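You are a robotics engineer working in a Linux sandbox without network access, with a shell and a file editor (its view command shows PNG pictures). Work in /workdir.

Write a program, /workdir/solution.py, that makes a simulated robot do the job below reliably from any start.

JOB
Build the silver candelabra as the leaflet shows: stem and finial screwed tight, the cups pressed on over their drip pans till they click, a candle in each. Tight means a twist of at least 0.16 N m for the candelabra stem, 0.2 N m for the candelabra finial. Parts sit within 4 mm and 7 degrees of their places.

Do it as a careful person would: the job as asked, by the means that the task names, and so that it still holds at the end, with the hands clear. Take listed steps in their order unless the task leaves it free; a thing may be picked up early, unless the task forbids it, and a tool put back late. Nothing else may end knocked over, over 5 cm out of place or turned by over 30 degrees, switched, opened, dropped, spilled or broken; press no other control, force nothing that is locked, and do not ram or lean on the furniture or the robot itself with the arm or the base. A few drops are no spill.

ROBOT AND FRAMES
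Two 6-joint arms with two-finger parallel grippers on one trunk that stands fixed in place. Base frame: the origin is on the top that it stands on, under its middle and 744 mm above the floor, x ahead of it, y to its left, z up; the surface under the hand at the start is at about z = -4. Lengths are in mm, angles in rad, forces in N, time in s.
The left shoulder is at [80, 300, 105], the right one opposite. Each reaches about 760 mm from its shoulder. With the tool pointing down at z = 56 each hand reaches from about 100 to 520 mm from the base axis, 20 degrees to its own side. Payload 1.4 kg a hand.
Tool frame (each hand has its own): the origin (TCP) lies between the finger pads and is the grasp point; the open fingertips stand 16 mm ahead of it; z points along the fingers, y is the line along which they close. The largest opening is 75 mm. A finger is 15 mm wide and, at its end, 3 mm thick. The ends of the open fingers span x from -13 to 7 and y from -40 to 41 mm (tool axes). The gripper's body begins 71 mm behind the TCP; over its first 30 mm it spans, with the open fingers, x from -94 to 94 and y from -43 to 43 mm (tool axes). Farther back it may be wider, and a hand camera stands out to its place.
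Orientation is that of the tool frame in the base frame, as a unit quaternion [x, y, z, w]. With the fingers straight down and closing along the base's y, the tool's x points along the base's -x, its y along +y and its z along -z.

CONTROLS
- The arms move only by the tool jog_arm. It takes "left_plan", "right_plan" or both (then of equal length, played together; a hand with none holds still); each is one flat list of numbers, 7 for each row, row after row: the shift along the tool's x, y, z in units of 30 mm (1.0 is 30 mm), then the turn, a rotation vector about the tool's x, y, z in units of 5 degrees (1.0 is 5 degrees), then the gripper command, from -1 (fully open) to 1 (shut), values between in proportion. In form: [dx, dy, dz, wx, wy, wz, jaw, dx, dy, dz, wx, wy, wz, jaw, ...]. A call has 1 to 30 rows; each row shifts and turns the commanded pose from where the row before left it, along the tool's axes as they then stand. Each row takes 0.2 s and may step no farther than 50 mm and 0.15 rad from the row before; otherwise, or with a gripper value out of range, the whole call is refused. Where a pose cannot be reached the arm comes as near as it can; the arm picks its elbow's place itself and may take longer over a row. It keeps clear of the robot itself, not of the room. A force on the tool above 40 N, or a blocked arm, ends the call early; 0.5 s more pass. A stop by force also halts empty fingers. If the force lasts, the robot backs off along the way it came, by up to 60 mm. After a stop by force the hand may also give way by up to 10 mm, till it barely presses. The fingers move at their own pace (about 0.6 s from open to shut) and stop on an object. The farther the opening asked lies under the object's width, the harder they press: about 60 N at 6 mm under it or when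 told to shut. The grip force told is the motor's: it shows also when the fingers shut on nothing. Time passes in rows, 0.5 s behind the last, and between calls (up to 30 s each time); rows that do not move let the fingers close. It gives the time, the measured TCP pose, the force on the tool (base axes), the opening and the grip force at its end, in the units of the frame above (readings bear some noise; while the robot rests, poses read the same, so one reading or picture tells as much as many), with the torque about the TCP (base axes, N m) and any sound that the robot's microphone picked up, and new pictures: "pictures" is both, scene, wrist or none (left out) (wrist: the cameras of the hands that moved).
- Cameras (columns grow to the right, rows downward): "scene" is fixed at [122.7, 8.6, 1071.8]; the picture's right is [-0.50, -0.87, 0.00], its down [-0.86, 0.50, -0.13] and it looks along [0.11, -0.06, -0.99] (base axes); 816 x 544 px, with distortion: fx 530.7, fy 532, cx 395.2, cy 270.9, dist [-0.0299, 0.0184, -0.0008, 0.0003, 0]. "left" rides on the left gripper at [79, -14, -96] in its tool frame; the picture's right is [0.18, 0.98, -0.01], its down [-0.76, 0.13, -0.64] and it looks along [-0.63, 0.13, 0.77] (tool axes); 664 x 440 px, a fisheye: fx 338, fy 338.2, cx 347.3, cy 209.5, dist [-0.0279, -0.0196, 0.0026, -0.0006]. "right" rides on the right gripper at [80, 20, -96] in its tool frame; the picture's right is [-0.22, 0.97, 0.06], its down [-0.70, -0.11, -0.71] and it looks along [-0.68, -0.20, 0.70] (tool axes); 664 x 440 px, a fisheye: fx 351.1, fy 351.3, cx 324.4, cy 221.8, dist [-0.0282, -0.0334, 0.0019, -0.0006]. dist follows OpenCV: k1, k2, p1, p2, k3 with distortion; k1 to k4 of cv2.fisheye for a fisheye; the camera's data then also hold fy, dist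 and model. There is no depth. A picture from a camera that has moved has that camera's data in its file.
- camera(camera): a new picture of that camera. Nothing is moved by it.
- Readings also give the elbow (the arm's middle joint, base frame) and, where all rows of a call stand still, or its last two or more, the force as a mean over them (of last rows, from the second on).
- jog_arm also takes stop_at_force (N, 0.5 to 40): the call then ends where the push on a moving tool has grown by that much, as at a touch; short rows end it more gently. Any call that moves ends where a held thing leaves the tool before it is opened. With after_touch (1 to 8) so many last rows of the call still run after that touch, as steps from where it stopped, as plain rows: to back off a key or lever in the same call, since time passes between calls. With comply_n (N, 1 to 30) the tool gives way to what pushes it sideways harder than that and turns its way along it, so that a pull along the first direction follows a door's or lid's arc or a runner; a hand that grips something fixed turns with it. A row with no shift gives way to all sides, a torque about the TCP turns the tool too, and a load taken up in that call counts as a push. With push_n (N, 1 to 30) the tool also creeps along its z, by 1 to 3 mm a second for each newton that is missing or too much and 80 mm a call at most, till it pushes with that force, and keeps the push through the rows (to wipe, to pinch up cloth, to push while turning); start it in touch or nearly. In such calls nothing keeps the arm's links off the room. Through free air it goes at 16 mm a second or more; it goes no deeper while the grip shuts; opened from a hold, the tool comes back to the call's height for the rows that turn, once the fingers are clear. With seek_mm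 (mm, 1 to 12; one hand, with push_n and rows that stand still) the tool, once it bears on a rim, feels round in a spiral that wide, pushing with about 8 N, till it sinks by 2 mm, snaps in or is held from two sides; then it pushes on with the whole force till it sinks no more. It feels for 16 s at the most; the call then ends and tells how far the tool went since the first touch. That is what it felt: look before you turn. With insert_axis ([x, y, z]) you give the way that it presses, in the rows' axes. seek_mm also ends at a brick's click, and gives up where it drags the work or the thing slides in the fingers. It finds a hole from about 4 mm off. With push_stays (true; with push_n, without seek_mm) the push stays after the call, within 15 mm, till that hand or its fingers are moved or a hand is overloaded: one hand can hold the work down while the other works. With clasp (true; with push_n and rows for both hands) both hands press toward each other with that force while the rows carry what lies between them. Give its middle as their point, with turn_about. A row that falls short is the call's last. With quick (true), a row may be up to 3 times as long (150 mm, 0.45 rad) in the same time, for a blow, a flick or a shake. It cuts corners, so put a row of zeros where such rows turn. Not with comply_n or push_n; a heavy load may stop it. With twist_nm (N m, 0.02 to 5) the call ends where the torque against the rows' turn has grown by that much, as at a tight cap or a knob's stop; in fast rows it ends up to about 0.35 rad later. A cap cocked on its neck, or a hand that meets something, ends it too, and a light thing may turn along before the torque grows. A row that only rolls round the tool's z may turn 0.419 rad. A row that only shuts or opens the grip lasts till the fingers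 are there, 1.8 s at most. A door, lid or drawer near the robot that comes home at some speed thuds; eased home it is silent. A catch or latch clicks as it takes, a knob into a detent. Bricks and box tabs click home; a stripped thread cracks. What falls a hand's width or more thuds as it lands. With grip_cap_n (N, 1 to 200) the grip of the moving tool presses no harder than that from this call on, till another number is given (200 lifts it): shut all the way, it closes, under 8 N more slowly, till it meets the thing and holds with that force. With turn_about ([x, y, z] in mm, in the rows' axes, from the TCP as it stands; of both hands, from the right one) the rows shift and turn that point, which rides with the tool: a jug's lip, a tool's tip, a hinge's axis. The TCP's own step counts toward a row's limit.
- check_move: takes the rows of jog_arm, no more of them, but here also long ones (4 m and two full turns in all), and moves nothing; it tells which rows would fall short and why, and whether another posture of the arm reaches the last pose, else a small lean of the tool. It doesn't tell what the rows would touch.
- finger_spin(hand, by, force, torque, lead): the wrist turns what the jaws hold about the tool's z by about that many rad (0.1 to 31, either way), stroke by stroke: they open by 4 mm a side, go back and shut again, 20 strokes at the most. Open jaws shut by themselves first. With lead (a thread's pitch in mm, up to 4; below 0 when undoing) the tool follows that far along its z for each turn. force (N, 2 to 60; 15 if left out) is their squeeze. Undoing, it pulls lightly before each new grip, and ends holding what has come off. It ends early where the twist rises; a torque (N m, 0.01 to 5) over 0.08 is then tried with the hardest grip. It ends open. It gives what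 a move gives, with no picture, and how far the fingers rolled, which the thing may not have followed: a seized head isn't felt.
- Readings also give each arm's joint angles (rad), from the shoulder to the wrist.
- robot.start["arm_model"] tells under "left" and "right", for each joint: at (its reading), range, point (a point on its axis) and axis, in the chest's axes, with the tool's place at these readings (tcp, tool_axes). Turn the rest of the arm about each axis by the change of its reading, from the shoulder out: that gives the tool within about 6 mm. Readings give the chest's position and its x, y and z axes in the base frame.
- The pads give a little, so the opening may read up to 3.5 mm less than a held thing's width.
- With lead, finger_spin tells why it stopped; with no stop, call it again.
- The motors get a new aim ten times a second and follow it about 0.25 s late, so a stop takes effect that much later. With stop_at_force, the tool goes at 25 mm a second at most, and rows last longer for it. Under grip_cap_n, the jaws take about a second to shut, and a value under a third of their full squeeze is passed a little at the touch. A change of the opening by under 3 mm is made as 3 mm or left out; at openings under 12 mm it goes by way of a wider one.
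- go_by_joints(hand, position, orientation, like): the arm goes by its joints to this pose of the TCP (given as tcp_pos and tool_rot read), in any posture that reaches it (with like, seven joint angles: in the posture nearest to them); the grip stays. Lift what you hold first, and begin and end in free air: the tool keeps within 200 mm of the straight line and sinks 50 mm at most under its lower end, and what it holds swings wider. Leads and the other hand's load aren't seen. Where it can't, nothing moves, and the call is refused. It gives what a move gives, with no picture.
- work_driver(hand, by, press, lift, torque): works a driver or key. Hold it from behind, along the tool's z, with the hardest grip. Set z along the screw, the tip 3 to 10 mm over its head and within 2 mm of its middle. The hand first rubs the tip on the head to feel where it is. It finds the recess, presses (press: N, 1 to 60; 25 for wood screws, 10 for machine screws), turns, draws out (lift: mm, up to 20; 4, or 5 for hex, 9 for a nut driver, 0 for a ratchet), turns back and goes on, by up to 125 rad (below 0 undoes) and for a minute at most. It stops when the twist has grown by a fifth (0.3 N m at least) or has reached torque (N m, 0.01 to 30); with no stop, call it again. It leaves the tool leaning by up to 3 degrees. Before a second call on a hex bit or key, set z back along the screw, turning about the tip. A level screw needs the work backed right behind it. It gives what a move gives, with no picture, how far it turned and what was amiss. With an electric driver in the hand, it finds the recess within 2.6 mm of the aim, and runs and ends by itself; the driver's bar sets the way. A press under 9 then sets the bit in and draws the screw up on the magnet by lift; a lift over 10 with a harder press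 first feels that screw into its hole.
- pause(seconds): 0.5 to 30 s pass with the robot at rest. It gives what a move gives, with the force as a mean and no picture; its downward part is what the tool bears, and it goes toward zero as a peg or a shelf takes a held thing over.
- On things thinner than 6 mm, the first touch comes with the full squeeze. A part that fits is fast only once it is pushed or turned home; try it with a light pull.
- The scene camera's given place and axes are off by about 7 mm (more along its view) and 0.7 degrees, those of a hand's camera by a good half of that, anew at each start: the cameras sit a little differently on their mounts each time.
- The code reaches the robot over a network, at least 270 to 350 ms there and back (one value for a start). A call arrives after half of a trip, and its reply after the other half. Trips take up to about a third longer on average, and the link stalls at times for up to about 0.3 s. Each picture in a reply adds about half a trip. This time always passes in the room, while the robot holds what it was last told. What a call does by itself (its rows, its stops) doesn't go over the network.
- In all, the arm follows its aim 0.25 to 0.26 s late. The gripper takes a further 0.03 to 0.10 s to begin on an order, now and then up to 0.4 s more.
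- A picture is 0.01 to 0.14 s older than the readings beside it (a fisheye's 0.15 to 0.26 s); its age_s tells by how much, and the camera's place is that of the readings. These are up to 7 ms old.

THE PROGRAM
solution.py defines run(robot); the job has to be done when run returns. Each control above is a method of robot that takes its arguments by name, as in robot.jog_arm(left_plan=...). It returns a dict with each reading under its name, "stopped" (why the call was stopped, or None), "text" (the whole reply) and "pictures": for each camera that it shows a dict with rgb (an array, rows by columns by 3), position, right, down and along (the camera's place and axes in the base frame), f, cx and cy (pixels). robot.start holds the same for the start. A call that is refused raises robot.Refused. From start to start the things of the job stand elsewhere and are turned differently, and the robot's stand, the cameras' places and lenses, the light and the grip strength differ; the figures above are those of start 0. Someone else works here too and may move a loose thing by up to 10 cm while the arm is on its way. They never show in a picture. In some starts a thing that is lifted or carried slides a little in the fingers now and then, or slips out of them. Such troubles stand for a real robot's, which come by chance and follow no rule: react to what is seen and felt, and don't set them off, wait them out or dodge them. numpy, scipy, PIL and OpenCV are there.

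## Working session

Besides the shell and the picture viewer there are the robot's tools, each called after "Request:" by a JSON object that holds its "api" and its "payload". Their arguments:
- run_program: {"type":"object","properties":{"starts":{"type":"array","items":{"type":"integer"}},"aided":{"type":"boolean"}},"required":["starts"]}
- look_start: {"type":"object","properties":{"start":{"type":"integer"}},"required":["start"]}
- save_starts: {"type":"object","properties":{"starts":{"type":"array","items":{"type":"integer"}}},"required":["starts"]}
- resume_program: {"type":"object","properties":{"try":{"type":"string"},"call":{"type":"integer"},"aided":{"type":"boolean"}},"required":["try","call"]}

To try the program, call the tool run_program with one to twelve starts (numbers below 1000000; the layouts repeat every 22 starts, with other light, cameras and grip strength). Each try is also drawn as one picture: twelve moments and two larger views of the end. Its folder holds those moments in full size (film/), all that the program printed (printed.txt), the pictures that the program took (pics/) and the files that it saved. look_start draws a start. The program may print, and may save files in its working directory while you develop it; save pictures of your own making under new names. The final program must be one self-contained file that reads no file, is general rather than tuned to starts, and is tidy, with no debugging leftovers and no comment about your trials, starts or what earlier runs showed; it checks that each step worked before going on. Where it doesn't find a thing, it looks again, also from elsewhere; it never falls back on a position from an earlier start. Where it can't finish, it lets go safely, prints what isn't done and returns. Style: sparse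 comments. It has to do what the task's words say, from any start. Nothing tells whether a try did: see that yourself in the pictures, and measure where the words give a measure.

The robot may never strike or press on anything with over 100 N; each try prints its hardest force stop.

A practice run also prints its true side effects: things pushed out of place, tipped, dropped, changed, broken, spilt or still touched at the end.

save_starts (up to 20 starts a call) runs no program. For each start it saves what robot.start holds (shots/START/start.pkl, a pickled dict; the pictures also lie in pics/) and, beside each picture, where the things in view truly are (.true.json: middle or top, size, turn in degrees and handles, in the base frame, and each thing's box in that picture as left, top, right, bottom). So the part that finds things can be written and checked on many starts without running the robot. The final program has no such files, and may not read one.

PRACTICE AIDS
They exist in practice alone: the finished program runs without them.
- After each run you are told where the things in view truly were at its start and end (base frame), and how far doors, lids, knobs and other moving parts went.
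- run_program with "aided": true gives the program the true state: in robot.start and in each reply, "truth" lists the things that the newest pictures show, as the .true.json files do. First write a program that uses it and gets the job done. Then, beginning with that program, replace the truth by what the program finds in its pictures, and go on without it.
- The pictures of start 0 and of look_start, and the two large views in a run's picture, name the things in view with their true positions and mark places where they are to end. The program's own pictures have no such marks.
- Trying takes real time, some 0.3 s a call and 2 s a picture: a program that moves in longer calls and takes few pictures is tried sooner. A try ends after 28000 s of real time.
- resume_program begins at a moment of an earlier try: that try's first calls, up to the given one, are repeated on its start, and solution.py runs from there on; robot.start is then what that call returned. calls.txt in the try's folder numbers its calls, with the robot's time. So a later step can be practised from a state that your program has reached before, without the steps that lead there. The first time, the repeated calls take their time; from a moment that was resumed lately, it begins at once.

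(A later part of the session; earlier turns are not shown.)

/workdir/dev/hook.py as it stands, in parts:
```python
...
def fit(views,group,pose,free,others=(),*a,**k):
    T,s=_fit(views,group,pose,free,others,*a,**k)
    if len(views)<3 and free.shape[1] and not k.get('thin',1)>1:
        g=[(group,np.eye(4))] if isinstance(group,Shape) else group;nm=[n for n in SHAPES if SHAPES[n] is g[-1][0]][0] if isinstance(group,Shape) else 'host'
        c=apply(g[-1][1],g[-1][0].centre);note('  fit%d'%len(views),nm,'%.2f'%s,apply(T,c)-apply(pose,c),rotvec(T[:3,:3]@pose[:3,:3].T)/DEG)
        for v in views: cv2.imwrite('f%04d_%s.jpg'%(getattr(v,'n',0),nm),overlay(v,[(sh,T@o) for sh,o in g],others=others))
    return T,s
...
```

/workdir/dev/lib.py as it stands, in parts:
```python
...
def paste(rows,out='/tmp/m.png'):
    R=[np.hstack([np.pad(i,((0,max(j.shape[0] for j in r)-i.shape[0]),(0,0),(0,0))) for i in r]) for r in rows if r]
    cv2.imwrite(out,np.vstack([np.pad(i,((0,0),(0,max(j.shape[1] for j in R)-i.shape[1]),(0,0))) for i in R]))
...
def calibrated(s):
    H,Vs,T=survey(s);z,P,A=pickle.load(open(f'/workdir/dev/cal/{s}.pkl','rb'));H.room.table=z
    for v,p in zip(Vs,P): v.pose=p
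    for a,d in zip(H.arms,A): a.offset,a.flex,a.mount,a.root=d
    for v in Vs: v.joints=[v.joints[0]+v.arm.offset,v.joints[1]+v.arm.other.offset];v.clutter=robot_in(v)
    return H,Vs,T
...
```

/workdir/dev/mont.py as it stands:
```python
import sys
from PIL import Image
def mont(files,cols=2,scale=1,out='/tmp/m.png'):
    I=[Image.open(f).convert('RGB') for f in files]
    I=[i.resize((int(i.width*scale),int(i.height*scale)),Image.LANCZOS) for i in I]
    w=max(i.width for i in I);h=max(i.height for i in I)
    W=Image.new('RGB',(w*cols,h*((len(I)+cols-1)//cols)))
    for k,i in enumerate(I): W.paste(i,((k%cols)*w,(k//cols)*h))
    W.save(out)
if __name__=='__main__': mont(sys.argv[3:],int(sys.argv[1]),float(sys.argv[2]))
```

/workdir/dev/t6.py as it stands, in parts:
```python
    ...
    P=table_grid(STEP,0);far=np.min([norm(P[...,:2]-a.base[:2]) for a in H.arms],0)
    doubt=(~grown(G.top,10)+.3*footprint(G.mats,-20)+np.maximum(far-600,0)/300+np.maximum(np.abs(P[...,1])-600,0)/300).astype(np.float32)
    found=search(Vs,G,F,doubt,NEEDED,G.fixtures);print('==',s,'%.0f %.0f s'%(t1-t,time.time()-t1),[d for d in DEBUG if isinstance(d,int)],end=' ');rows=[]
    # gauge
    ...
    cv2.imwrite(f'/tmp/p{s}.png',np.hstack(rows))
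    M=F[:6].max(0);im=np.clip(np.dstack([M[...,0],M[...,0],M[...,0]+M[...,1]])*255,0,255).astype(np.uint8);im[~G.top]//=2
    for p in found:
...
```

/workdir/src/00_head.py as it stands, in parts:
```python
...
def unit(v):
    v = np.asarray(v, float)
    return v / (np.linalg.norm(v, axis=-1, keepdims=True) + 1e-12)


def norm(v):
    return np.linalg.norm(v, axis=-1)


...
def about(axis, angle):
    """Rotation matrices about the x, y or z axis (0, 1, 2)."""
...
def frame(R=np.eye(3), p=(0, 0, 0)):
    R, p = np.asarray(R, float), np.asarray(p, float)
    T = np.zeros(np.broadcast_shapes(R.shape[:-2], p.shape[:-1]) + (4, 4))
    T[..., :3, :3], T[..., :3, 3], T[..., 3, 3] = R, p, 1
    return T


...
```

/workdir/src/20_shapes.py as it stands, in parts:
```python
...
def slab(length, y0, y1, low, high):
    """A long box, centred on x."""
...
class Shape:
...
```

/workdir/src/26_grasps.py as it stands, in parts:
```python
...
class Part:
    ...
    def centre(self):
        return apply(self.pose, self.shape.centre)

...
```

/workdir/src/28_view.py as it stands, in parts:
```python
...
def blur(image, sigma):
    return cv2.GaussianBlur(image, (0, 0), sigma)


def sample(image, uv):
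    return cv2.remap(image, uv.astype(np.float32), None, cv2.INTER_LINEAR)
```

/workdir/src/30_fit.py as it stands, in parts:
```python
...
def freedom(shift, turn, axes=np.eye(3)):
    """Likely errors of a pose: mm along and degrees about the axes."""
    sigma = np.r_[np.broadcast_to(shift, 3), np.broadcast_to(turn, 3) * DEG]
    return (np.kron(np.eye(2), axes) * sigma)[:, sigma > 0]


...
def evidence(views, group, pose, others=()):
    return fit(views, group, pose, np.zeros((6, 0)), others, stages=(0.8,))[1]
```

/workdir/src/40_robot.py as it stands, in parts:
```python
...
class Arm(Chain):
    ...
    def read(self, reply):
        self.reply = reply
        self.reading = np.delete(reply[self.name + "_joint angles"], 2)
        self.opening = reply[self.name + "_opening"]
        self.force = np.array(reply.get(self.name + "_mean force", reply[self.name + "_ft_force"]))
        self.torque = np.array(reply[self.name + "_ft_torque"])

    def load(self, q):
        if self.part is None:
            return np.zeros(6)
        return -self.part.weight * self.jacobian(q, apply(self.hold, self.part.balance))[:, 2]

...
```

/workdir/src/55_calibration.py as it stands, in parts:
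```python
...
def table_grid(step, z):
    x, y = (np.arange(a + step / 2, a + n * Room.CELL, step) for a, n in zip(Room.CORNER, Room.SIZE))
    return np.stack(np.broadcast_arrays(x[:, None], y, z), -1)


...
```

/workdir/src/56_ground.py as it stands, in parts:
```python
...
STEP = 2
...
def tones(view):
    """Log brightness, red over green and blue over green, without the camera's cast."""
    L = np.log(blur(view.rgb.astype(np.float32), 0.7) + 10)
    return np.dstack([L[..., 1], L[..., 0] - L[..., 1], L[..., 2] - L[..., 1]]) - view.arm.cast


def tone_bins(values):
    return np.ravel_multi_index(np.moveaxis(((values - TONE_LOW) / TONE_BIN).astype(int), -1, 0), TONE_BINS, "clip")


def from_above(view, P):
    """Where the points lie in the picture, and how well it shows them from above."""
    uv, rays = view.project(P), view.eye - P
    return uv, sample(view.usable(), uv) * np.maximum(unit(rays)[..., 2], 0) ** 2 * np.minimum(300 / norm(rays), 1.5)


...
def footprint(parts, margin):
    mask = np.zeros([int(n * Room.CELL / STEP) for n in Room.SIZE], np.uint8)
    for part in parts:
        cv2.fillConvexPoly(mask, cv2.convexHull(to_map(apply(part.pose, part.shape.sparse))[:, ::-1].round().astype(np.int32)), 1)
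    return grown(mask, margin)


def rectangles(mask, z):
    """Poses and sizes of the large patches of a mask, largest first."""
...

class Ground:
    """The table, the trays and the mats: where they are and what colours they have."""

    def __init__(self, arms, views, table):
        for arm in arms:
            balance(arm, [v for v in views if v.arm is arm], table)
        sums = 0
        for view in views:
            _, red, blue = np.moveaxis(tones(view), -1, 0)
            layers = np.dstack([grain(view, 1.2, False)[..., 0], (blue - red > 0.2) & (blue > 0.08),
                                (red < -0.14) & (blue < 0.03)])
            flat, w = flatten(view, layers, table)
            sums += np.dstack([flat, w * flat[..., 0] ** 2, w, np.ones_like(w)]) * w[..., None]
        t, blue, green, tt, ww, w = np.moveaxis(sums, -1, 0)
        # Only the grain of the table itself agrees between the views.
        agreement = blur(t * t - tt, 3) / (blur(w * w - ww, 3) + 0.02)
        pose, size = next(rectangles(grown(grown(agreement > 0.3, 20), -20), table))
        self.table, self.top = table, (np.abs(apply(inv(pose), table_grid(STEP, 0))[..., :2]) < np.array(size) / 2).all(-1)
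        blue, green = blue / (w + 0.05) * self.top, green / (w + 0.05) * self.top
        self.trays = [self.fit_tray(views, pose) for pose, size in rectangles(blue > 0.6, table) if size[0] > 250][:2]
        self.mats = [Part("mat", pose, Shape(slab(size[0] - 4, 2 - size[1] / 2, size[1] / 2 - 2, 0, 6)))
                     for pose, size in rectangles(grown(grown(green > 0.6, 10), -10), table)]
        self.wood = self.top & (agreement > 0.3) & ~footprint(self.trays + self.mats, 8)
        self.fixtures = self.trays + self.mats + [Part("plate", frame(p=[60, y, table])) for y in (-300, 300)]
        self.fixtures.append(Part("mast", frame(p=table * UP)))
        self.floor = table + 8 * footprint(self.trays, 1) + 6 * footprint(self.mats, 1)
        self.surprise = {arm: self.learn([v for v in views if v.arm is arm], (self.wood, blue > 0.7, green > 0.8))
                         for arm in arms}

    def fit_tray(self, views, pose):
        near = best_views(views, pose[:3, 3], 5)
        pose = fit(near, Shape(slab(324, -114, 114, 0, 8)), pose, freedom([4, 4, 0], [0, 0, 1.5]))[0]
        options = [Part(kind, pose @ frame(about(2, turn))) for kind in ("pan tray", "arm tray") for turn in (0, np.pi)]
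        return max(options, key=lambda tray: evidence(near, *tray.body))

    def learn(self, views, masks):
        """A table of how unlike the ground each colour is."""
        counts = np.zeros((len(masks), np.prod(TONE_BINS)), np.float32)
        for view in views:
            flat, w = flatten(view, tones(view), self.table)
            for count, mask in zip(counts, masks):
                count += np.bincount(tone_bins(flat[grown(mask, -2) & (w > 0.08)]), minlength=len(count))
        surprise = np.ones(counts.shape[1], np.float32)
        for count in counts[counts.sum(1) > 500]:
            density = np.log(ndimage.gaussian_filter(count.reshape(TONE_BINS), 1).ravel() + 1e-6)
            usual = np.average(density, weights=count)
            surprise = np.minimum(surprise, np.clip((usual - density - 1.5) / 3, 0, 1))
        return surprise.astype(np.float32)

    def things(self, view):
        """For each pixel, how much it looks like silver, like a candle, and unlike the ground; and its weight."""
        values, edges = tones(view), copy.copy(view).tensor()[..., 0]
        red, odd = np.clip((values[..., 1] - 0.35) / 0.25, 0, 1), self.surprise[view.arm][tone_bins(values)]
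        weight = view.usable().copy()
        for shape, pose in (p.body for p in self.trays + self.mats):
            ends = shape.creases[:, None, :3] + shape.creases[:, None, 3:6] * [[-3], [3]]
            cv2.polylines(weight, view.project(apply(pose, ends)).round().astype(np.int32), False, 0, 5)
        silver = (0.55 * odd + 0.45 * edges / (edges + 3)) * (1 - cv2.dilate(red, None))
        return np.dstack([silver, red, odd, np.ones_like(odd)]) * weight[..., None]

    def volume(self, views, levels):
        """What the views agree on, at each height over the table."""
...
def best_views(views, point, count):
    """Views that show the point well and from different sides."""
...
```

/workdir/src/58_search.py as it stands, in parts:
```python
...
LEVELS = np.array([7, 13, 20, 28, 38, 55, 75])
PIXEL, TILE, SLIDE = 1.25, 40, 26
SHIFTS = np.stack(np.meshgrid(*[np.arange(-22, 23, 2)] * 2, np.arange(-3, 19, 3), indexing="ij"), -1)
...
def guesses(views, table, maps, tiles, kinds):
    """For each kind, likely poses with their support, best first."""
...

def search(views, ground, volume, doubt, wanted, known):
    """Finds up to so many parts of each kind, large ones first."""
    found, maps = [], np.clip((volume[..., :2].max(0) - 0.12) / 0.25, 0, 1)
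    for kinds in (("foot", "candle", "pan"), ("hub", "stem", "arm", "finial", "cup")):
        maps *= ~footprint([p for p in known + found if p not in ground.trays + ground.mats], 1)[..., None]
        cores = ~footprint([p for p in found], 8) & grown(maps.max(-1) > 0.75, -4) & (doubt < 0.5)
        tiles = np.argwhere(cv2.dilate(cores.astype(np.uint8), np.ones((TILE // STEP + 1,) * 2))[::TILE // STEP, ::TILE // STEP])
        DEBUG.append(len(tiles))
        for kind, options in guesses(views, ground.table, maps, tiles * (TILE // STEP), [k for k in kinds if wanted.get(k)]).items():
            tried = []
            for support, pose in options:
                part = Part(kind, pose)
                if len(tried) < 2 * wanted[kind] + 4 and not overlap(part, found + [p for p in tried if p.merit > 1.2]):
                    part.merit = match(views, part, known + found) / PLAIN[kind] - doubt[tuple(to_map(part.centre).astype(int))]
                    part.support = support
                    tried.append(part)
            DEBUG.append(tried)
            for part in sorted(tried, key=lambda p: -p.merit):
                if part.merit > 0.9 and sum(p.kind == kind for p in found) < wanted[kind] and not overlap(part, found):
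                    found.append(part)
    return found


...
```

```bash
cd /workdir && export OMP_NUM_THREADS=1 && python3 - <<'E'
p='src/58_search.py';s=open(p).read()
a=s.index("def search(");b=s.index("            tried = []")
s=s[:a]+'''def standing_out(image, size):
    """How much each spot stands out as a thing of at most that size."""
    smooth = blur(np.minimum(image, 0.6), size / 40)
    return smooth - cv2.morphologyEx(smooth, cv2.MORPH_OPEN, np.ones((size // STEP,) * 2))


def search(views, ground, volume, doubt, wanted, known):
    """Finds up to so many parts of each kind, large ones first."""
    found, maps, pitch = [], volume[..., :2].max(0), TILE // STEP
    for kinds, size, count in ((["foot"], 170, 60), (["candle"], 70, 40), (["pan"], 80, 60),
                               (["hub", "stem", "arm", "finial", "cup"], 70, 90)):
        free = ~footprint([p for p in known + found if p not in ground.trays + ground.mats], 4)
        promise = standing_out(maps[..., int(kinds == ["candle"])] * free, size) - 0.5 * doubt
        promise = cv2.dilate(blur(promise, size / 25), np.ones((pitch + 1,) * 2))[::pitch, ::pitch]
        tiles = pitch * np.argwhere(promise > max(0.1, np.sort(promise, None)[-count]))
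        DEBUG.append(len(tiles))
        there = np.clip((maps - 0.14) / 0.24, 0, 1) * free[..., None]
        for kind, options in guesses(views, ground.table, there, tiles, [k for k in kinds if wanted.get(k)]).items():
'''+s[b:]
open(p,'w').write(s)
E
(python3 dev/t6.py $(seq 0 10) > /tmp/a.txt & python3 dev/t6.py $(seq 11 21) > /tmp/b.txt; wait; cat /tmp/a.txt /tmp/b.txt | cut -c1-190)
```

```text
== 0 6 24 s [59, 36, 59, 89] foo 2.0/0.4; can 1.4/0.6; pan 1.6/0.8; hub 1.7/0.6; ste 1.6/0.7; arm 1.4/1.0; fin 1.3/0.9; cup 0.9/0.8; 
== 1 6 22 s [59, 39, 59, 89] foo 1.7/0.4; can 1.1/0.3; pan 1.6/0.9; hub 1.2/0.6; ste 1.4/0.6; arm MISS MISS 1.2/0.9; fin MISS 0.0/0.8; cup MISS 1.2/0.8; 
== 2 6 23 s [59, 34, 59, 89] foo 2.1/0.3; can 1.3/0.5; pan 1.1/0.4 BAD663; hub 1.9/0.7; ste 1.0/1.0; arm 1.1/0.7 BAD15; fin 1.5/0.8; cup 1.2/0.9; 
== 3 5 24 s [59, 38, 59, 89] foo 2.1/0.3; can 1.5/0.3; pan MISS 1.6/0.7; hub 1.6/0.6; ste 1.5/0.9; arm 1.3/0.8; fin 1.7/0.8; cup MISS 1.0/0.9; 
== 4 6 22 s [59, 39, 59, 89] foo 2.0/0.2; can 1.2/0.4; pan 1.5/0.5; hub MISS 0.0/0.7; ste 1.2/0.8; arm 1.4/0.6; fin 1.0/0.8; cup 0.9/0.8; 
== 5 6 21 s [59, 32, 59, 89] foo 2.1/0.5; can 1.4/0.6; pan MISS 1.5/0.6; hub 2.0/0.6; ste 1.4/1.2; arm 1.2/0.7; fin 1.3/0.9; cup 1.1/0.9; 
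== 6 5 22 s [59, 30, 59, 89] foo 1.8/0.5; can 1.5/0.5; pan 1.7/0.6; hub 2.3/0.7; ste 1.6/0.9; arm MISS 1.2/0.5; fin 1.3/0.9; cup 1.0/0.8; 
== 7 6 23 s [59, 25, 59, 88] foo 2.0/0.6; can 1.3/0.7; pan MISS 1.6/0.6; hub 1.6/0.5; ste 1.2/0.7; arm 1.3/0.6; fin 1.3/1.2 BAD167; cup 1.1/0.9; 
== 8 6 22 s [59, 33, 59, 89] foo 2.0/0.3; can 1.0/0.5; pan 1.6/0.7; hub 2.4/0.8; ste 1.1/0.7; arm 1.3/1.0; fin 1.1/0.7; cup 1.1/0.9; 
== 9 6 20 s [59, 26, 58, 89] foo 1.8/0.7; can 1.0/0.1; pan 1.4/0.7; hub 1.8/0.7; ste 1.3/0.6; arm MISS 1.4/0.7; fin 1.2/0.7; cup 1.0/1.0; 
== 10 5 20 s [59, 35, 59, 89] foo 2.0/0.4; can 1.1/0.5; pan 1.5/0.7; hub 2.2/0.6; ste 1.5/0.9; arm 1.2/0.7; fin 1.1/0.6; cup MISS 0.9/0.8; 
== 11 6 24 s [59, 39, 59, 89] foo 2.0/0.3; can 1.3/0.6; pan 1.4/0.7; hub 2.0/0.6; ste 1.5/0.7; arm 1.1/0.7; fin 1.5/1.0; cup 1.0/0.9; 
== 12 6 23 s [59, 31, 59, 89] foo 1.8/0.6; can 1.5/0.5; pan MISS 1.7/0.6; hub 2.2/0.6; ste 1.4/0.6; arm 1.4/0.7; fin MISS 0.0/0.8; cup MISS 0.9/0.7; 
== 13 6 21 s [59, 31, 59, 89] foo MISS 0.0/0.4; can 1.4/0.5; pan MISS 1.7/0.6; hub 1.7/0.4; ste MISS 0.0/0.8; arm 1.4/0.8; fin 1.2/0.8; cup 1.0/0.9; 
== 14 6 22 s [59, 35, 58, 89] foo 2.0/0.4; can 1.3/1.0; pan 1.6/0.7; hub 1.4/0.6; ste 1.6/0.7; arm 1.2/0.0; fin MISS 0.0/0.8; cup 1.1/0.9; 
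== 15 6 23 s [59, 36, 59, 89] foo 2.0/0.4; can 1.3/0.6; pan MISS 1.6/0.7; hub 1.9/0.6; ste MISS 0.0/0.8; arm MISS MISS 1.5/0.8; fin 1.3/1.2; cup 1.1/1.0; 
== 16 6 21 s [59, 32, 59, 89] foo MISS 0.0/0.6; can 1.1/0.5; pan MISS MISS MISS 1.6/0.6; hub 2.0/0.6; ste MISS 0.0/0.7; arm MISS 1.3/0.7; fin 1.2/1.0; cup 1.0/0.8; 
== 17 5 21 s [59, 34, 59, 89] foo 2.0/0.6; can 1.1/0.4; pan MISS 1.5/0.6; hub MISS 0.0/0.6; ste 1.5/0.8; arm 1.3/0.7; fin 1.6/0.9; cup MISS MISS 1.2/0.8; 
== 18 6 22 s [59, 38, 59, 89] foo 1.9/0.4; can 1.4/0.4; pan MISS 1.7/0.5; hub 2.0/0.7; ste 1.6/0.8; arm 1.4/0.8; fin 1.2/0.8; cup 1.2/0.9; 
== 19 6 23 s [59, 29, 59, 89] foo 1.7/0.6; can 1.2/0.6; pan MISS MISS 1.5/0.6; hub 1.6/0.8; ste 1.6/0.8; arm 1.2/0.8; fin MISS 0.0/0.9; cup MISS 1.0/0.8; 
== 20 6 20 s [59, 39, 59, 89] foo 2.0/0.5; can 1.4/0.3; pan 1.5/0.8; hub 1.6/0.6; ste 1.7/0.8; arm MISS MISS 1.2/0.6; fin 1.4/1.0; cup MISS MISS 1.3/0.6; 
== 21 5 21 s [59, 35, 59, 89] foo 1.9/0.4; can 1.0/0.5; pan 1.7/0.9; hub 2.5/0.5; ste MISS 0.0/0.9; arm 1.2/0.6; fin 1.3/0.9; cup MISS 1.1/0.9; 
```

```bash
cd /workdir && export OMP_NUM_THREADS=1 && cat > dev/t8.py <<'E'
exec(open('/workdir/dev/lib.py').read())
rows=[]
class G2(Ground):
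    def things(self,view):
        o=Ground.things(self,view);L=np.log(view.rgb.astype(np.float32).mean(-1)+25);Lb=blur(L,.7)
        k=np.ones((7,7));rng=cv2.dilate(Lb,k)-cv2.erode(Lb,k)
        top=Lb-cv2.morphologyEx(Lb,cv2.MORPH_OPEN,np.ones((11,11)))
        o[...,1]=np.clip((cv2.dilate(top,np.ones((7,7)))-.1)/.25,0,1)*o[...,3]
        return o
for s in map(int,sys.argv[1:]):
  H,Vs,T=calibrated(s);G=G2(H.arms,Vs,H.room.table);F=G.volume(Vs,LEVELS[:5])
  rows.append([np.dstack([(np.clip(m,0,1)*255).astype(np.uint8)[::-1,::-1][90:470,200:800]]*3) for m in (F[...,0].max(0),F[...,1].max(0),(F[...,1]*F[...,2]).max(0)*1.3)])
paste(rows)
E
python3 dev/t8.py 1 16 19 | cut -c1-200
```

```text
(no output)
```

View /tmp/m.png

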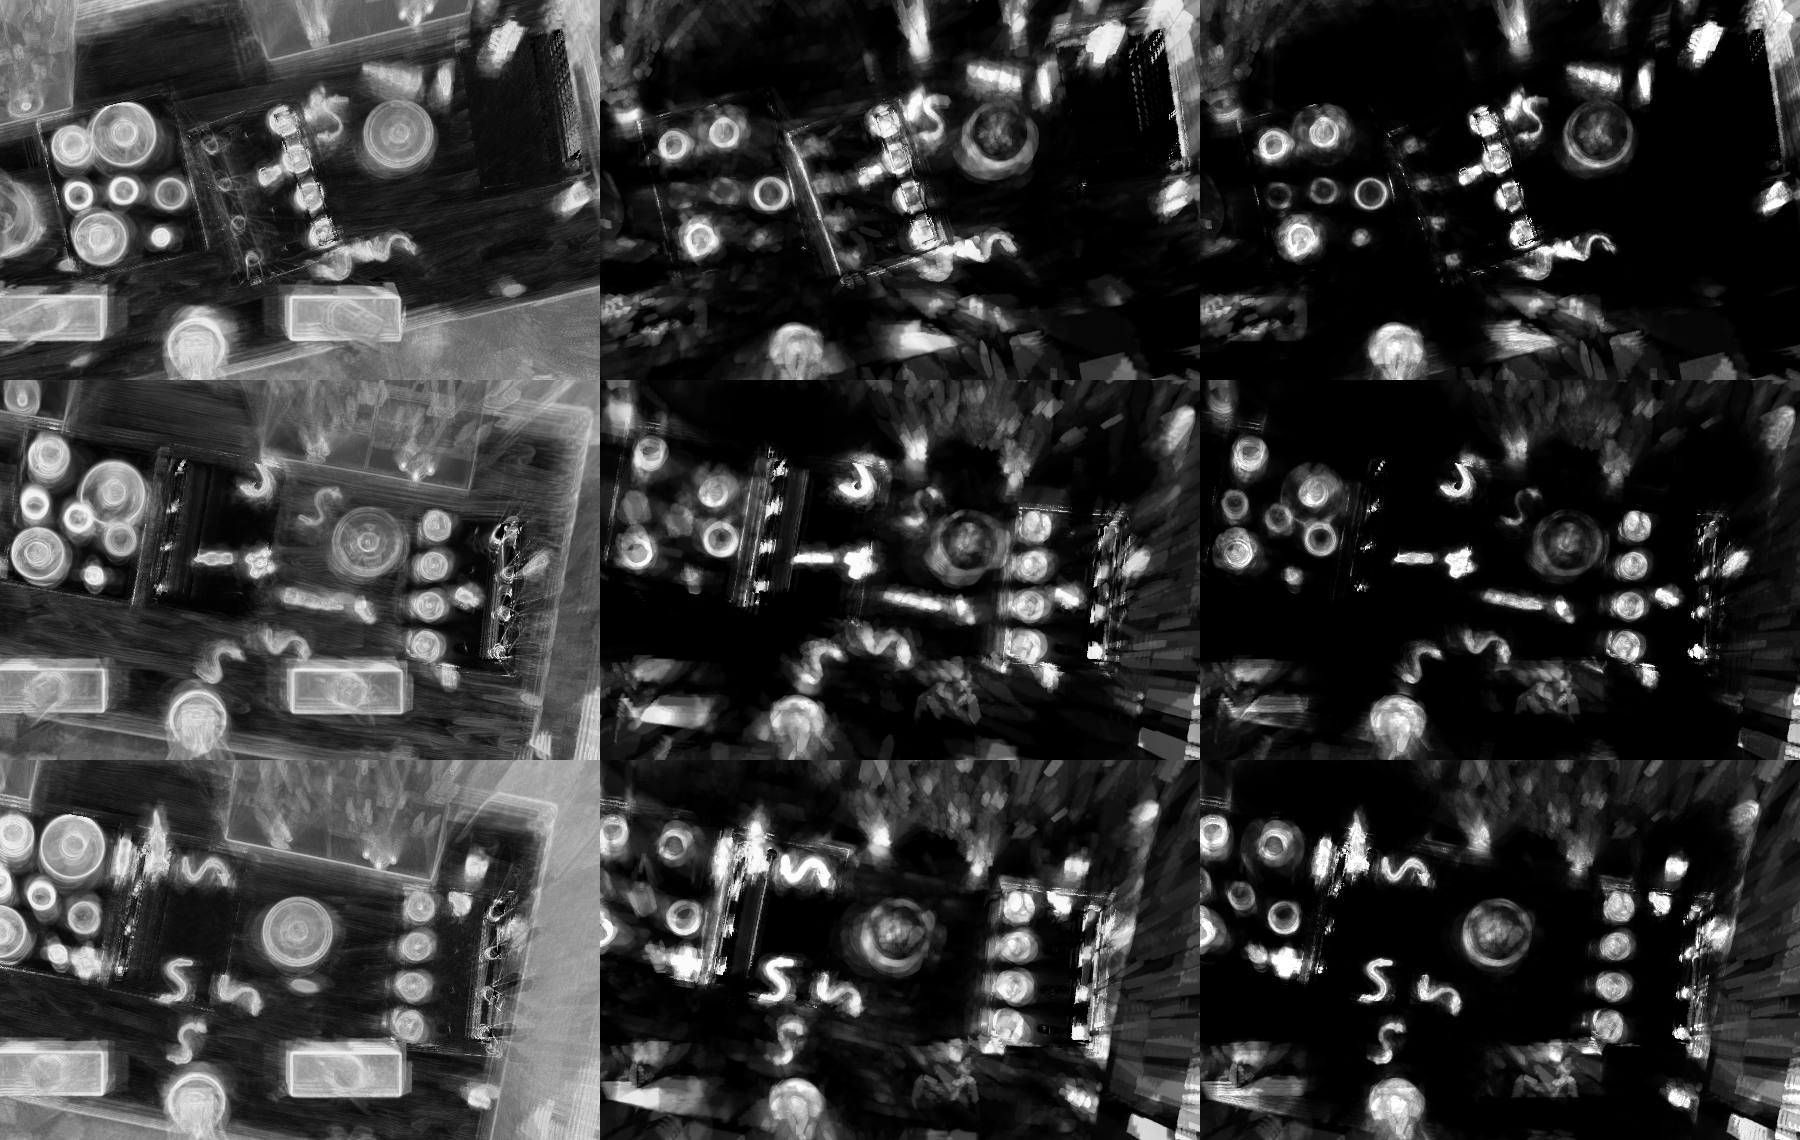

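```bash
cd /workdir && export OMP_NUM_THREADS=1 && python3 - <<'E'
p='src/56_ground.py';s=open(p).read()
s=s.replace('''how much it looks like silver, like a candle, and unlike the ground; and its weight."""''','''how much it is unlike the ground, red, and near a glint; and its weight."""''')
s=s.replace('''        return np.dstack([silver, red, odd, np.ones_like(odd)])''','''        glint = cv2.morphologyEx(values[..., 0], cv2.MORPH_TOPHAT, np.ones((11, 11)))
        glint = cv2.dilate(glint * (1 - cv2.dilate(red, np.ones((7, 7)))) * weight, np.ones((7, 7)))
        return np.dstack([silver, red, np.clip((glint - 0.11) / 0.28, 0, 1), np.ones_like(odd)])''')
a=s.index("    def fit_tray");b=s.index("    def learn")
s=s[:a]+s[b:]
s=s.replace('''[self.fit_tray(views, pose) for pose, size in rectangles(blue > 0.6, table) if size[0] > 250][:2]''','''fit_trays(views, [pose for pose, size in rectangles(blue > 0.6, table) if size[0] > 250][:2])''')
s=s.replace('''class Ground:''','''def fit_trays(views, poses):
    """Which tray is which, and which way round; in doubt the racks face away from the other tray."""
    options = []
    for pose in poses:
        near = [copy.copy(view) for view in best_views(views, pose[:3, 3], 5)]
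        pose = fit(near, Shape(slab(324, -114, 114, 0, 8)), pose, freedom([4, 4, 0], [0, 0, 1.5]))[0]
        outward, scored = unit(pose[:3, 3] - np.mean(poses, 0)[:3, 3]), []
        for (kind, rack), turn in itertools.product((("pan tray", -1), ("arm tray", 1)), (0, np.pi)):
            tray = Part(kind, pose @ frame(about(2, turn)))
            scored.append((evidence(near, *tray.body) + 0.015 * rack * outward @ tray.pose[:3, 1], tray))
        options.append(scored)
        DEBUG.append(np.array([a for a,b in scored]))
    choices = [c for c in itertools.product(*options) if len({tray.kind for _, tray in c}) == len(c)]
    return [tray for _, tray in max(choices, key=lambda c: sum(score for score, _ in c))]


class Ground:''')
open(p,'w').write(s)
p='src/58_search.py';s=open(p).read()
a=s.index("def standing_out(");b=s.index("        for kind, options in guesses")
s=s[:a]+'''def peaks(image, least, count):
    """Map cells whose tiles cover the highest parts of the image."""
    image, cells, half = image.copy(), [], TILE // STEP // 2
    while len(cells) < count and image.max() > least:
        cells.append(np.array(np.unravel_index(image.argmax(), image.shape)))
        i, j = np.maximum(cells[-1], half)
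        image[i - half:i + half + 1, j - half:j + half + 1] = 0
    return cells


def search(views, ground, volume, doubt, wanted, known):
    """Finds up to so many parts of each kind, large ones first."""
    found, maps = [], volume.max(0)
    for kinds, layer, size, count in ((["foot"], 0, 14, 25), (["candle"], 1, 2, 20), (["pan"], 2, 7, 25),
                                      (["hub", "stem", "arm", "finial", "cup"], 2, 2.5, 70)):
        free = ~footprint([p for p in known + found if p not in ground.trays + ground.mats], 6)
        tiles = peaks(blur(np.minimum(maps[..., layer], 0.4 if layer == 0 else 0.8) * free, size) - doubt, 0.15, count)
        DEBUG.append(len(tiles))
        there = np.clip((np.dstack([maps[..., ::2].max(-1), maps[..., 1]]) - 0.14) / 0.24, 0, 1) * free[..., None]
'''+s[b:]
s=s.replace("1.25, 40, 26","1.25, 44, 26")
open(p,'w').write(s)
p='dev/t6.py';s=open(p).read()
s=s.replace("[d for d in DEBUG if isinstance(d,int)],","DEBUG[-6],'tr',*['%.0f'%(1000*np.diff(np.sort(d))[-1]) for d in DEBUG[:2]],")
s=s.replace("M=F[:6].max(0);im=np.clip(np.dstack([M[...,0],M[...,0],M[...,0]+M[...,1]])","M=F[:6].max(0);im=np.clip(np.dstack([M[...,2],M[...,2],M[...,2]+M[...,1]])")
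s=s.replace("np.maximum(far-600,0)/300+np.maximum(np.abs(P[...,1])-600,0)/300","np.maximum(far-600,0)/400+np.maximum(np.min([norm(P[...,:2]-p.centre[:2]) for p in G.trays],0)-350,0)/300")
open(p,'w').write(s)
E
(python3 dev/t6.py $(seq 0 10) > /tmp/a.txt & python3 dev/t6.py $(seq 11 21) > /tmp/b.txt; wait; cat /tmp/a.txt /tmp/b.txt | cut -c1-190)
```

```text
== 0 6 19 s 70 tr 144 36 foo 2.0/0.4; can 1.4/0.4; pan 1.6/0.9; hub 1.7/0.7; ste 1.7/0.7; arm 1.4/0.8; fin 1.3/1.3 BAD115; cup 0.9/0.9; 
== 1 6 18 s 70 tr 181 19 foo 1.7/0.3; can 1.3/0.5; pan MISS 1.5/0.6; hub 1.3/0.7; ste 2.3/1.4 BAD366; arm MISS 1.1/0.0; fin 1.5/1.1 BAD527; cup 1.1/1.0; 
== 2 6 18 s 70 tr 158 44 foo 2.1/0.3; can 1.3/0.3; pan 1.4/1.0; hub 1.9/0.5; ste 1.0/0.7; arm 1.3/0.5; fin 1.5/0.7; cup 1.1/0.9; 
== 3 6 18 s 70 tr 148 48 foo 2.1/0.5; can 1.5/0.3; pan 1.6/0.7; hub 1.6/0.9; ste 1.5/1.0; arm 1.2/0.6; fin 1.8/1.1; cup 1.2/1.0; 
== 4 6 20 s 70 tr 142 44 foo 2.0/0.3; can 1.2/0.4; pan MISS 1.6/0.7; hub 1.6/0.6; ste 1.4/1.2 BAD489; arm 1.4/1.0; fin 1.0/0.8; cup MISS 0.9/0.9; 
== 5 7 20 s 70 tr 193 33 foo 2.1/0.5; can 1.4/0.5; pan 1.6/0.8; hub 2.0/0.6; ste 1.4/1.2; arm 1.3/0.7; fin 1.3/0.9; cup 1.1/0.9; 
== 6 7 20 s 70 tr 138 45 foo 1.9/0.3; can 1.5/0.5; pan 1.7/0.6; hub 2.3/0.6; ste 1.6/0.9; arm 1.2/0.8; fin 1.3/0.9; cup 1.3/1.1; 
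== 7 6 20 s 70 tr 154 47 foo 2.0/0.3; can 1.3/0.7; pan 1.6/0.6; hub 1.6/0.6; ste 1.2/0.8; arm 1.3/0.6; fin 1.2/0.9; cup 1.1/1.1; 
== 8 7 19 s 70 tr 111 13 foo 2.0/0.4; can 1.3/0.5; pan 1.5/0.7; hub 2.4/0.6; ste 1.1/0.8; arm 1.3/0.9; fin 1.2/0.6; cup 1.1/0.9; 
== 9 7 20 s 70 tr 150 55 foo 1.8/0.3; can 1.2/0.5; pan 1.4/0.7; hub 1.8/0.7; ste 1.3/0.8; arm MISS MISS 1.7/0.8; fin 1.2/0.9; cup 0.9/0.0; 
== 10 7 20 s 70 tr 139 34 foo 2.0/0.4; can 1.1/0.5; pan 1.5/1.0; hub 2.2/0.5; ste 1.5/0.7; arm 1.2/0.6; fin 1.1/0.7; cup 0.9/0.7; 
== 11 6 19 s 70 tr 178 42 foo 2.0/0.5; can 1.2/0.5; pan 1.4/0.7; hub 2.0/0.6; ste 1.6/0.9; arm 1.1/0.7; fin 1.5/1.0; cup MISS 1.0/0.7; 
== 12 6 18 s 70 tr 163 46 foo 1.8/0.3; can 1.5/0.4; pan 1.7/0.6; hub 2.2/0.5; ste 1.4/0.7; arm 1.4/0.7; fin 1.4/0.8; cup MISS 1.0/0.9; 
== 13 6 17 s 70 tr 96 88 foo 1.9/0.1; can 1.4/0.6; pan 1.7/1.1; hub 1.7/0.4; ste 1.7/0.6; arm MISS 1.4/0.8; fin 1.2/0.8; cup MISS 1.0/0.9; 
== 14 6 18 s 70 tr 128 67 foo 2.0/0.3; can 1.3/0.4; pan 1.6/0.7; hub 1.4/0.5; ste 1.6/0.8; arm 1.2/0.8; fin 1.2/0.8; cup 1.1/0.9; 
== 15 6 19 s 70 tr 99 62 foo 2.0/0.2; can 1.3/0.6; pan 1.6/0.9; hub 1.9/0.9; ste 1.4/0.8; arm 1.5/0.6; fin 1.3/0.7; cup 1.2/0.0; 
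== 16 7 19 s 70 tr 167 82 foo 1.7/0.3; can 1.2/0.7; pan 1.5/1.2; hub 2.0/0.7; ste 1.2/1.0; arm 1.3/0.6; fin 1.2/0.7; cup 1.0/0.8; 
== 17 7 20 s 70 tr 167 53 foo 1.9/0.3; can 1.1/0.4; pan 1.5/0.5; hub 1.6/0.6; ste 1.5/0.9; arm 1.3/0.7; fin 1.6/0.9; cup MISS 1.2/0.9; 
== 18 7 20 s 70 tr 121 65 foo 1.9/0.3; can 1.4/0.5; pan 1.7/0.7; hub 2.0/0.7; ste 1.6/0.7; arm 1.4/0.4; fin 1.2/0.8; cup 1.2/1.0; 
== 19 7 19 s 70 tr 137 76 foo 1.7/0.3; can 1.2/0.6; pan 1.4/0.8; hub 1.6/0.9; ste 1.7/0.8; arm 1.2/0.6; fin 1.4/0.8; cup MISS 1.0/0.9; 
== 20 7 20 s 70 tr 198 37 foo 2.0/0.6; can 1.4/0.3; pan 1.5/0.9; hub 1.5/0.8; ste 2.5/2.2 BAD392; arm MISS MISS 1.2/0.8; fin 1.4/1.1; cup 1.2/1.1; 
== 21 7 21 s 70 tr 138 26 foo MISS 0.0/0.2; can 1.2/0.5; pan 1.6/0.8; hub 2.5/0.5; ste 1.6/0.8; arm 1.2/0.6; fin 1.3/0.9; cup MISS 1.0/0.8; 
```

```bash
cd /workdir && python3 - <<'E'
import cv2,numpy as np
I=[cv2.imread(f'/tmp/p{s}.png') for s in range(22)];I=[np.hstack([i[:,960:1056],i[:,1440:],np.zeros((96,20,3),np.uint8)]) for i in I]+[np.zeros((96,596,3),np.uint8)]*2
for s,i in enumerate(I): cv2.putText(i,str(s),(2,14),0,.5,(255,255,0),2)
A=np.vstack([np.hstack(I[k:k+3]) for k in range(0,24,3)])
B=np.hstack([cv2.imread(f'/tmp/g{s}.png')[90:470,260:856] for s in (1,9,20)])
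cv2.imwrite('/tmp/m.png',np.vstack([A,B]))
E
```

```text
(no output)
```

View /tmp/m.png

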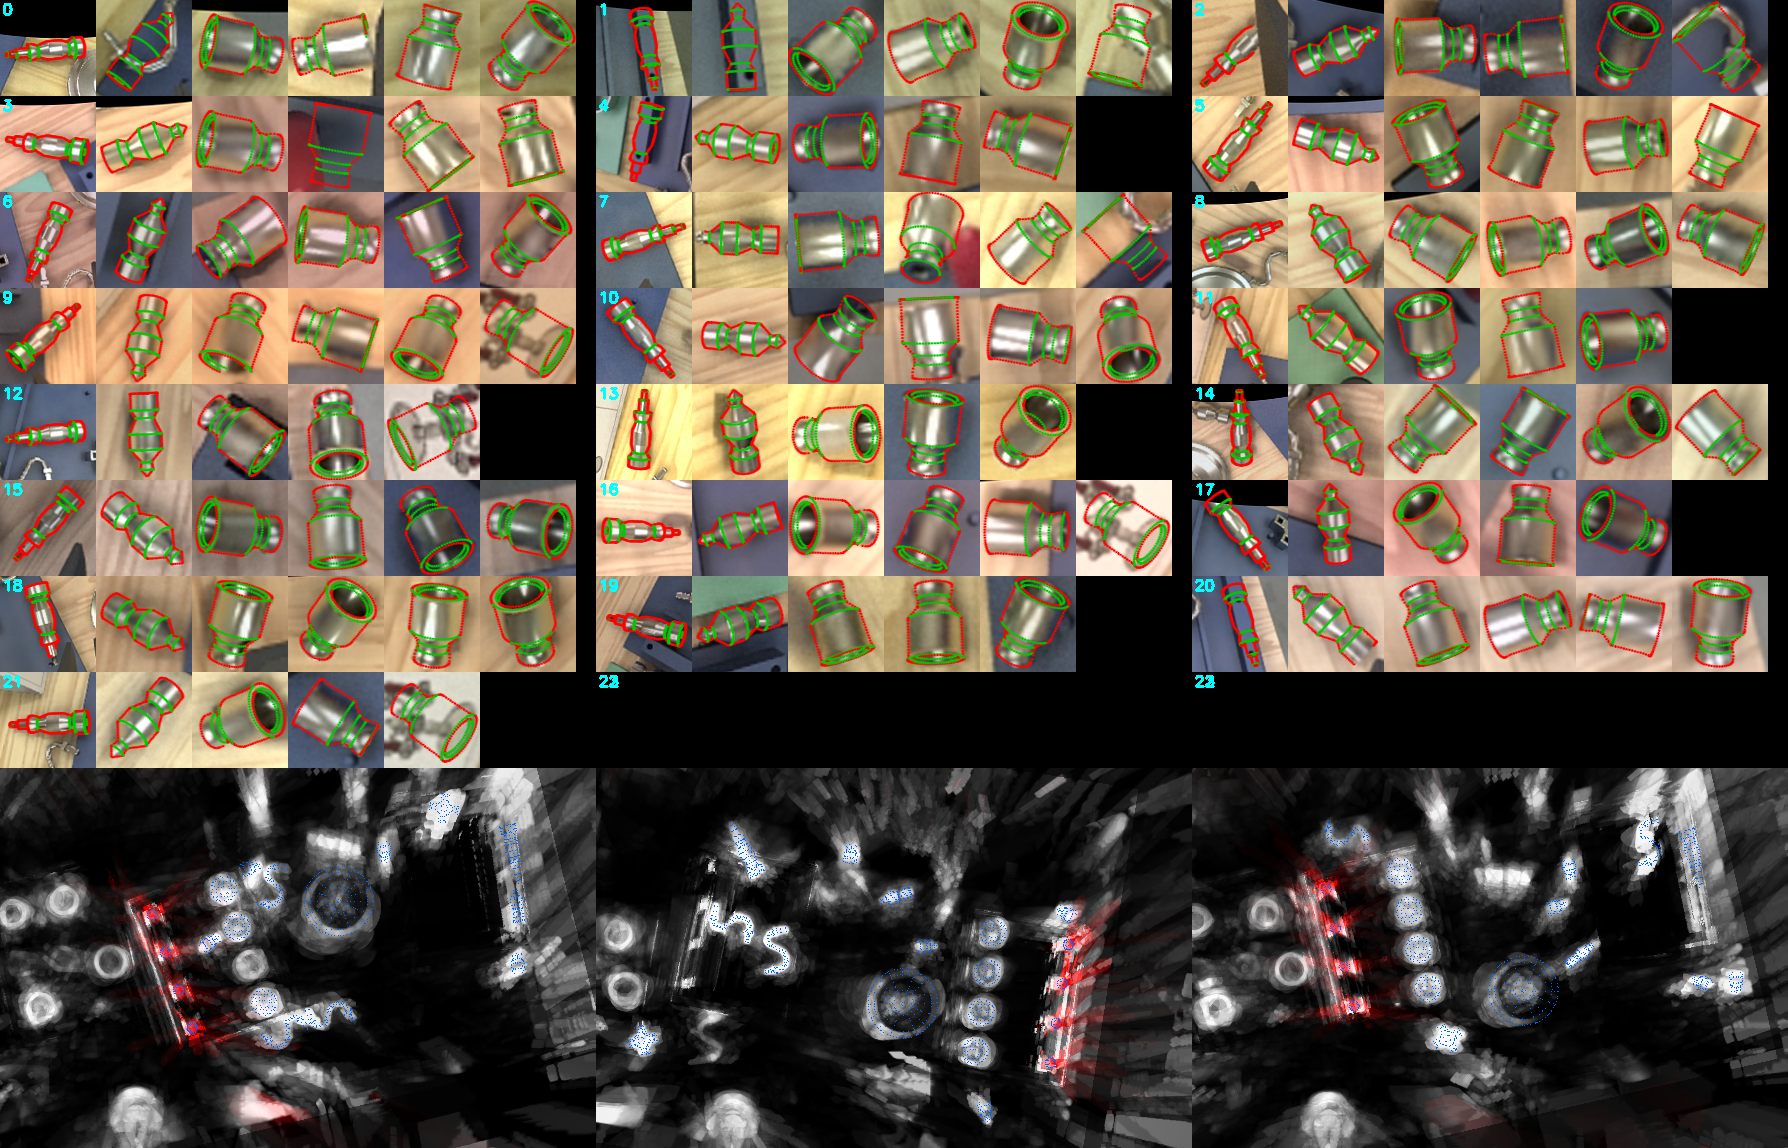

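```bash
cd /workdir && export OMP_NUM_THREADS=1 && python3 - <<'E' | cut -c1-200
import pickle,numpy as np
from collections import defaultdict
D=defaultdict(list)
for s in range(22):
    for t in pickle.load(open(f'dev/cal/T{s}.pkl','rb')): D[t['name']].append((s,t))
for k,v in D.items():
    C=np.array([t['centre'] for s,t in v]);r=np.minimum(np.hypot(C[:,0]-60,C[:,1]-300),np.hypot(C[:,0]-60,C[:,1]+300))
    print(k,len(v),v[0][1].get('size'),v[0][1].get('tilt'),v[0][1].get('foot_top_z'),'x',C[:,0].min(),C[:,0].max(),'y',C[:,1].min(),C[:,1].max(),'r %d %d'%(r.min(),r.max()))
    if k.startswith(('cand','drip','red')): print('    far',[(v[i][0],int(r[i])) for i in np.argsort(-r)[:7]],'near',[(v[i][0],int(r[i])) for i in np.argsort(r)[:5]])
E
python3 dev/mont.py 2 1.1 shots/1/pics/000_scene.png shots/20/pics/000_scene.png
```

```text
candelabra foot 22 [140.0, 140.0, 47.0] 0 [-4.0, 43.0] x 156.0 430.0 y -404.0 77.0 r 180 448
    far [(0, 448), (1, 384), (14, 380), (11, 366), (3, 363), (6, 348), (4, 347)] near [(9, 180), (5, 215), (10, 216), (20, 219), (18, 230)]
candelabra hub 22 [56.0, 56.0, 22.0] 0 [-4.0, 18.0] x 118.0 616.0 y -614.0 394.0 r 119 638
    far [(1, 638), (14, 537), (17, 497), (15, 433), (18, 399), (5, 392), (12, 391)] near [(20, 119), (7, 123), (9, 156), (3, 196), (13, 223)]
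candelabra arm 88 [92.0, 22.0, 60.0] 97 [-6.0, 25.0] x 70.0 675.0 y -751.0 516.0 r 103 762
    far [(1, 762), (20, 703), (20, 601), (20, 573), (0, 558), (13, 535), (3, 524)] near [(14, 103), (1, 107), (5, 133), (16, 150), (4, 162)]
drip pan 88 [52.0, 52.0, 11.0] 0 [12.0, 23.0] x 140.0 555.0 y -522.0 -57.0 r 126 498
    far [(5, 498), (12, 489), (6, 486), (7, 464), (20, 464), (13, 456), (17, 451)] near [(10, 126), (11, 133), (3, 134), (8, 139), (4, 151)]
red candle 88 [20.0, 20.0, 94.0] 0 [4.0, 98.0] x 117.0 599.0 y -672.0 5.0 r 157 573
    far [(6, 573), (12, 560), (5, 545), (17, 538), (18, 537), (13, 523), (7, 521)] near [(14, 157), (3, 157), (11, 163), (0, 166), (8, 186)]
candelabra stem 22 [32.0, 32.0, 119.0] 91 [-12.0, 35.0] x 88.0 604.0 y -389.0 303.0 r 186 560
    far [(9, 560), (3, 544), (11, 524), (21, 522), (19, 514), (1, 495), (17, 479)] near [(2, 186), (16, 189), (15, 212), (8, 232), (14, 292)]
candelabra finial 22 [27.0, 27.0, 68.0] 85 [-11.0, 30.0] x 110.0 561.0 y -507.0 352.0 r 97 532
    far [(15, 532), (18, 511), (4, 488), (19, 455), (3, 447), (1, 437), (8, 436)] near [(0, 97), (13, 114), (21, 227), (11, 238), (14, 254)]
candle cup 13 [28.0, 28.0, 38.0] 77 [-8.0, 27.0] x 8.0 515.0 y -668.0 -120.0 r 84 514
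    far [(9, 514), (14, 462), (10, 347), (11, 304), (19, 272), (10, 255), (3, 248)] near [(3, 84), (11, 162), (2, 172), (21, 185), (0, 218)]
```

View /tmp/m.png

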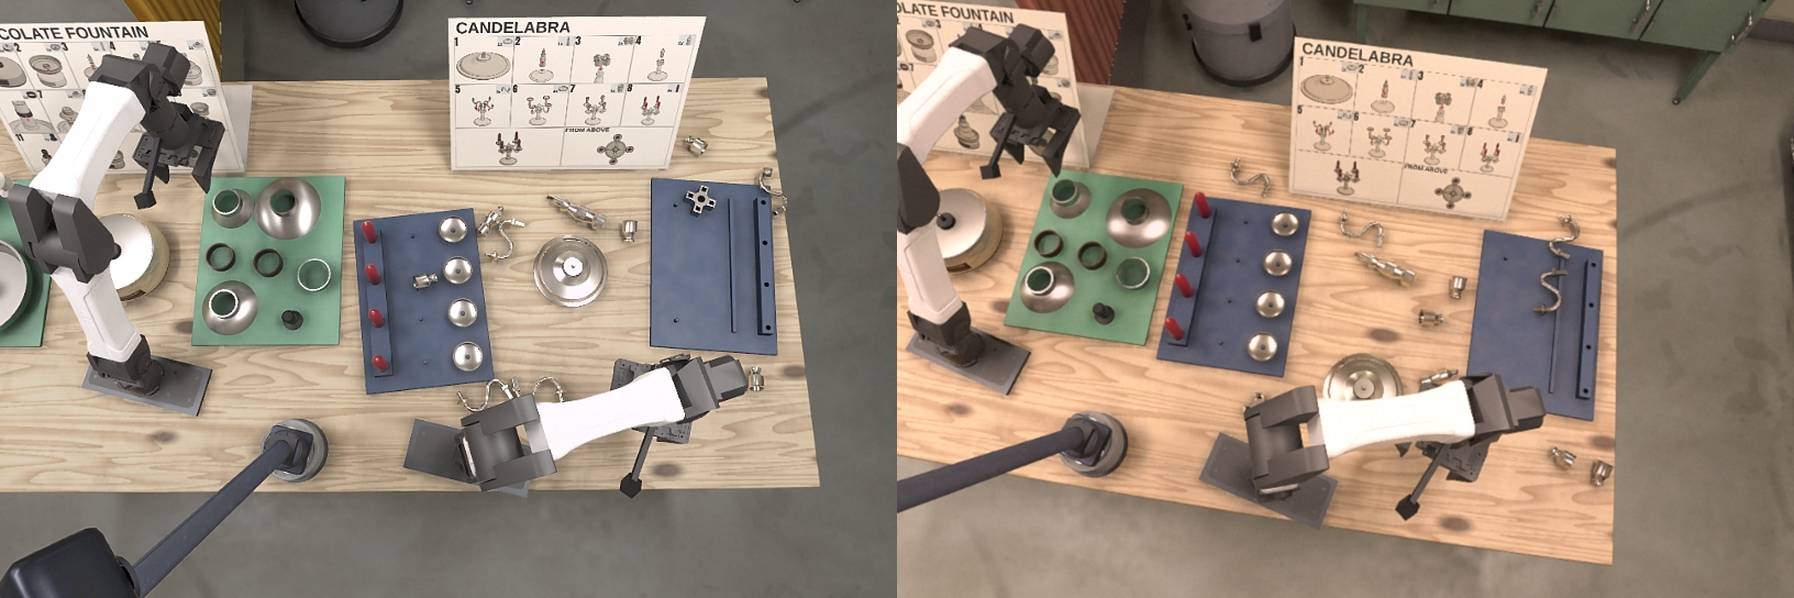

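```bash
cd /workdir && export OMP_NUM_THREADS=1
cat > dev/t8.py <<'E'
exec(open('/workdir/dev/lib.py').read())
rows=[]
for s in map(int,sys.argv[1:]):
  H,Vs,T=calibrated(s);G=Ground(H.arms,Vs,H.room.table);Z=np.arange(10,170,8);S=0
  P=np.array([table_grid(4,G.table+z) for z in Z])[:,40:200];P=P.reshape(-1,*P.shape[2:])
  for v in Vs:
    odd=cv2.dilate(blur(G.surprise[v.arm][tone_bins(tones(v))],1),None);uv,w=from_above(v,P);w=np.sqrt(w);S=S+np.array([sample(odd,uv)*w,w])
  O=((S[0]+.05)/(S[1]+.05)).reshape(len(Z),160,-1);r=[]
  for th in (.7,.82):
    h=((O>th)*Z[:,None,None]).max(0);im=cv2.applyColorMap((h*1.5).astype(np.uint8),cv2.COLORMAP_TURBO)[::-1,::-1];r.append(cv2.resize(im,None,fx=2,fy=2,interpolation=0))
  print(s,np.percentile(h[footprint(G.mats[:1],-4)[::2,::2][40:200]&(h>0)],[50,90,97,100]))
  rows.append(r)
paste(rows)
E
python3 dev/t8.py 1 9 16 19 | cut -c1-200
```

```text
1 [ 34.  74. 154. 162.]
9 [ 34.  74. 138. 162.]
16 [ 26.  50.  58. 162.]
19 [ 42. 138. 162. 162.]
```

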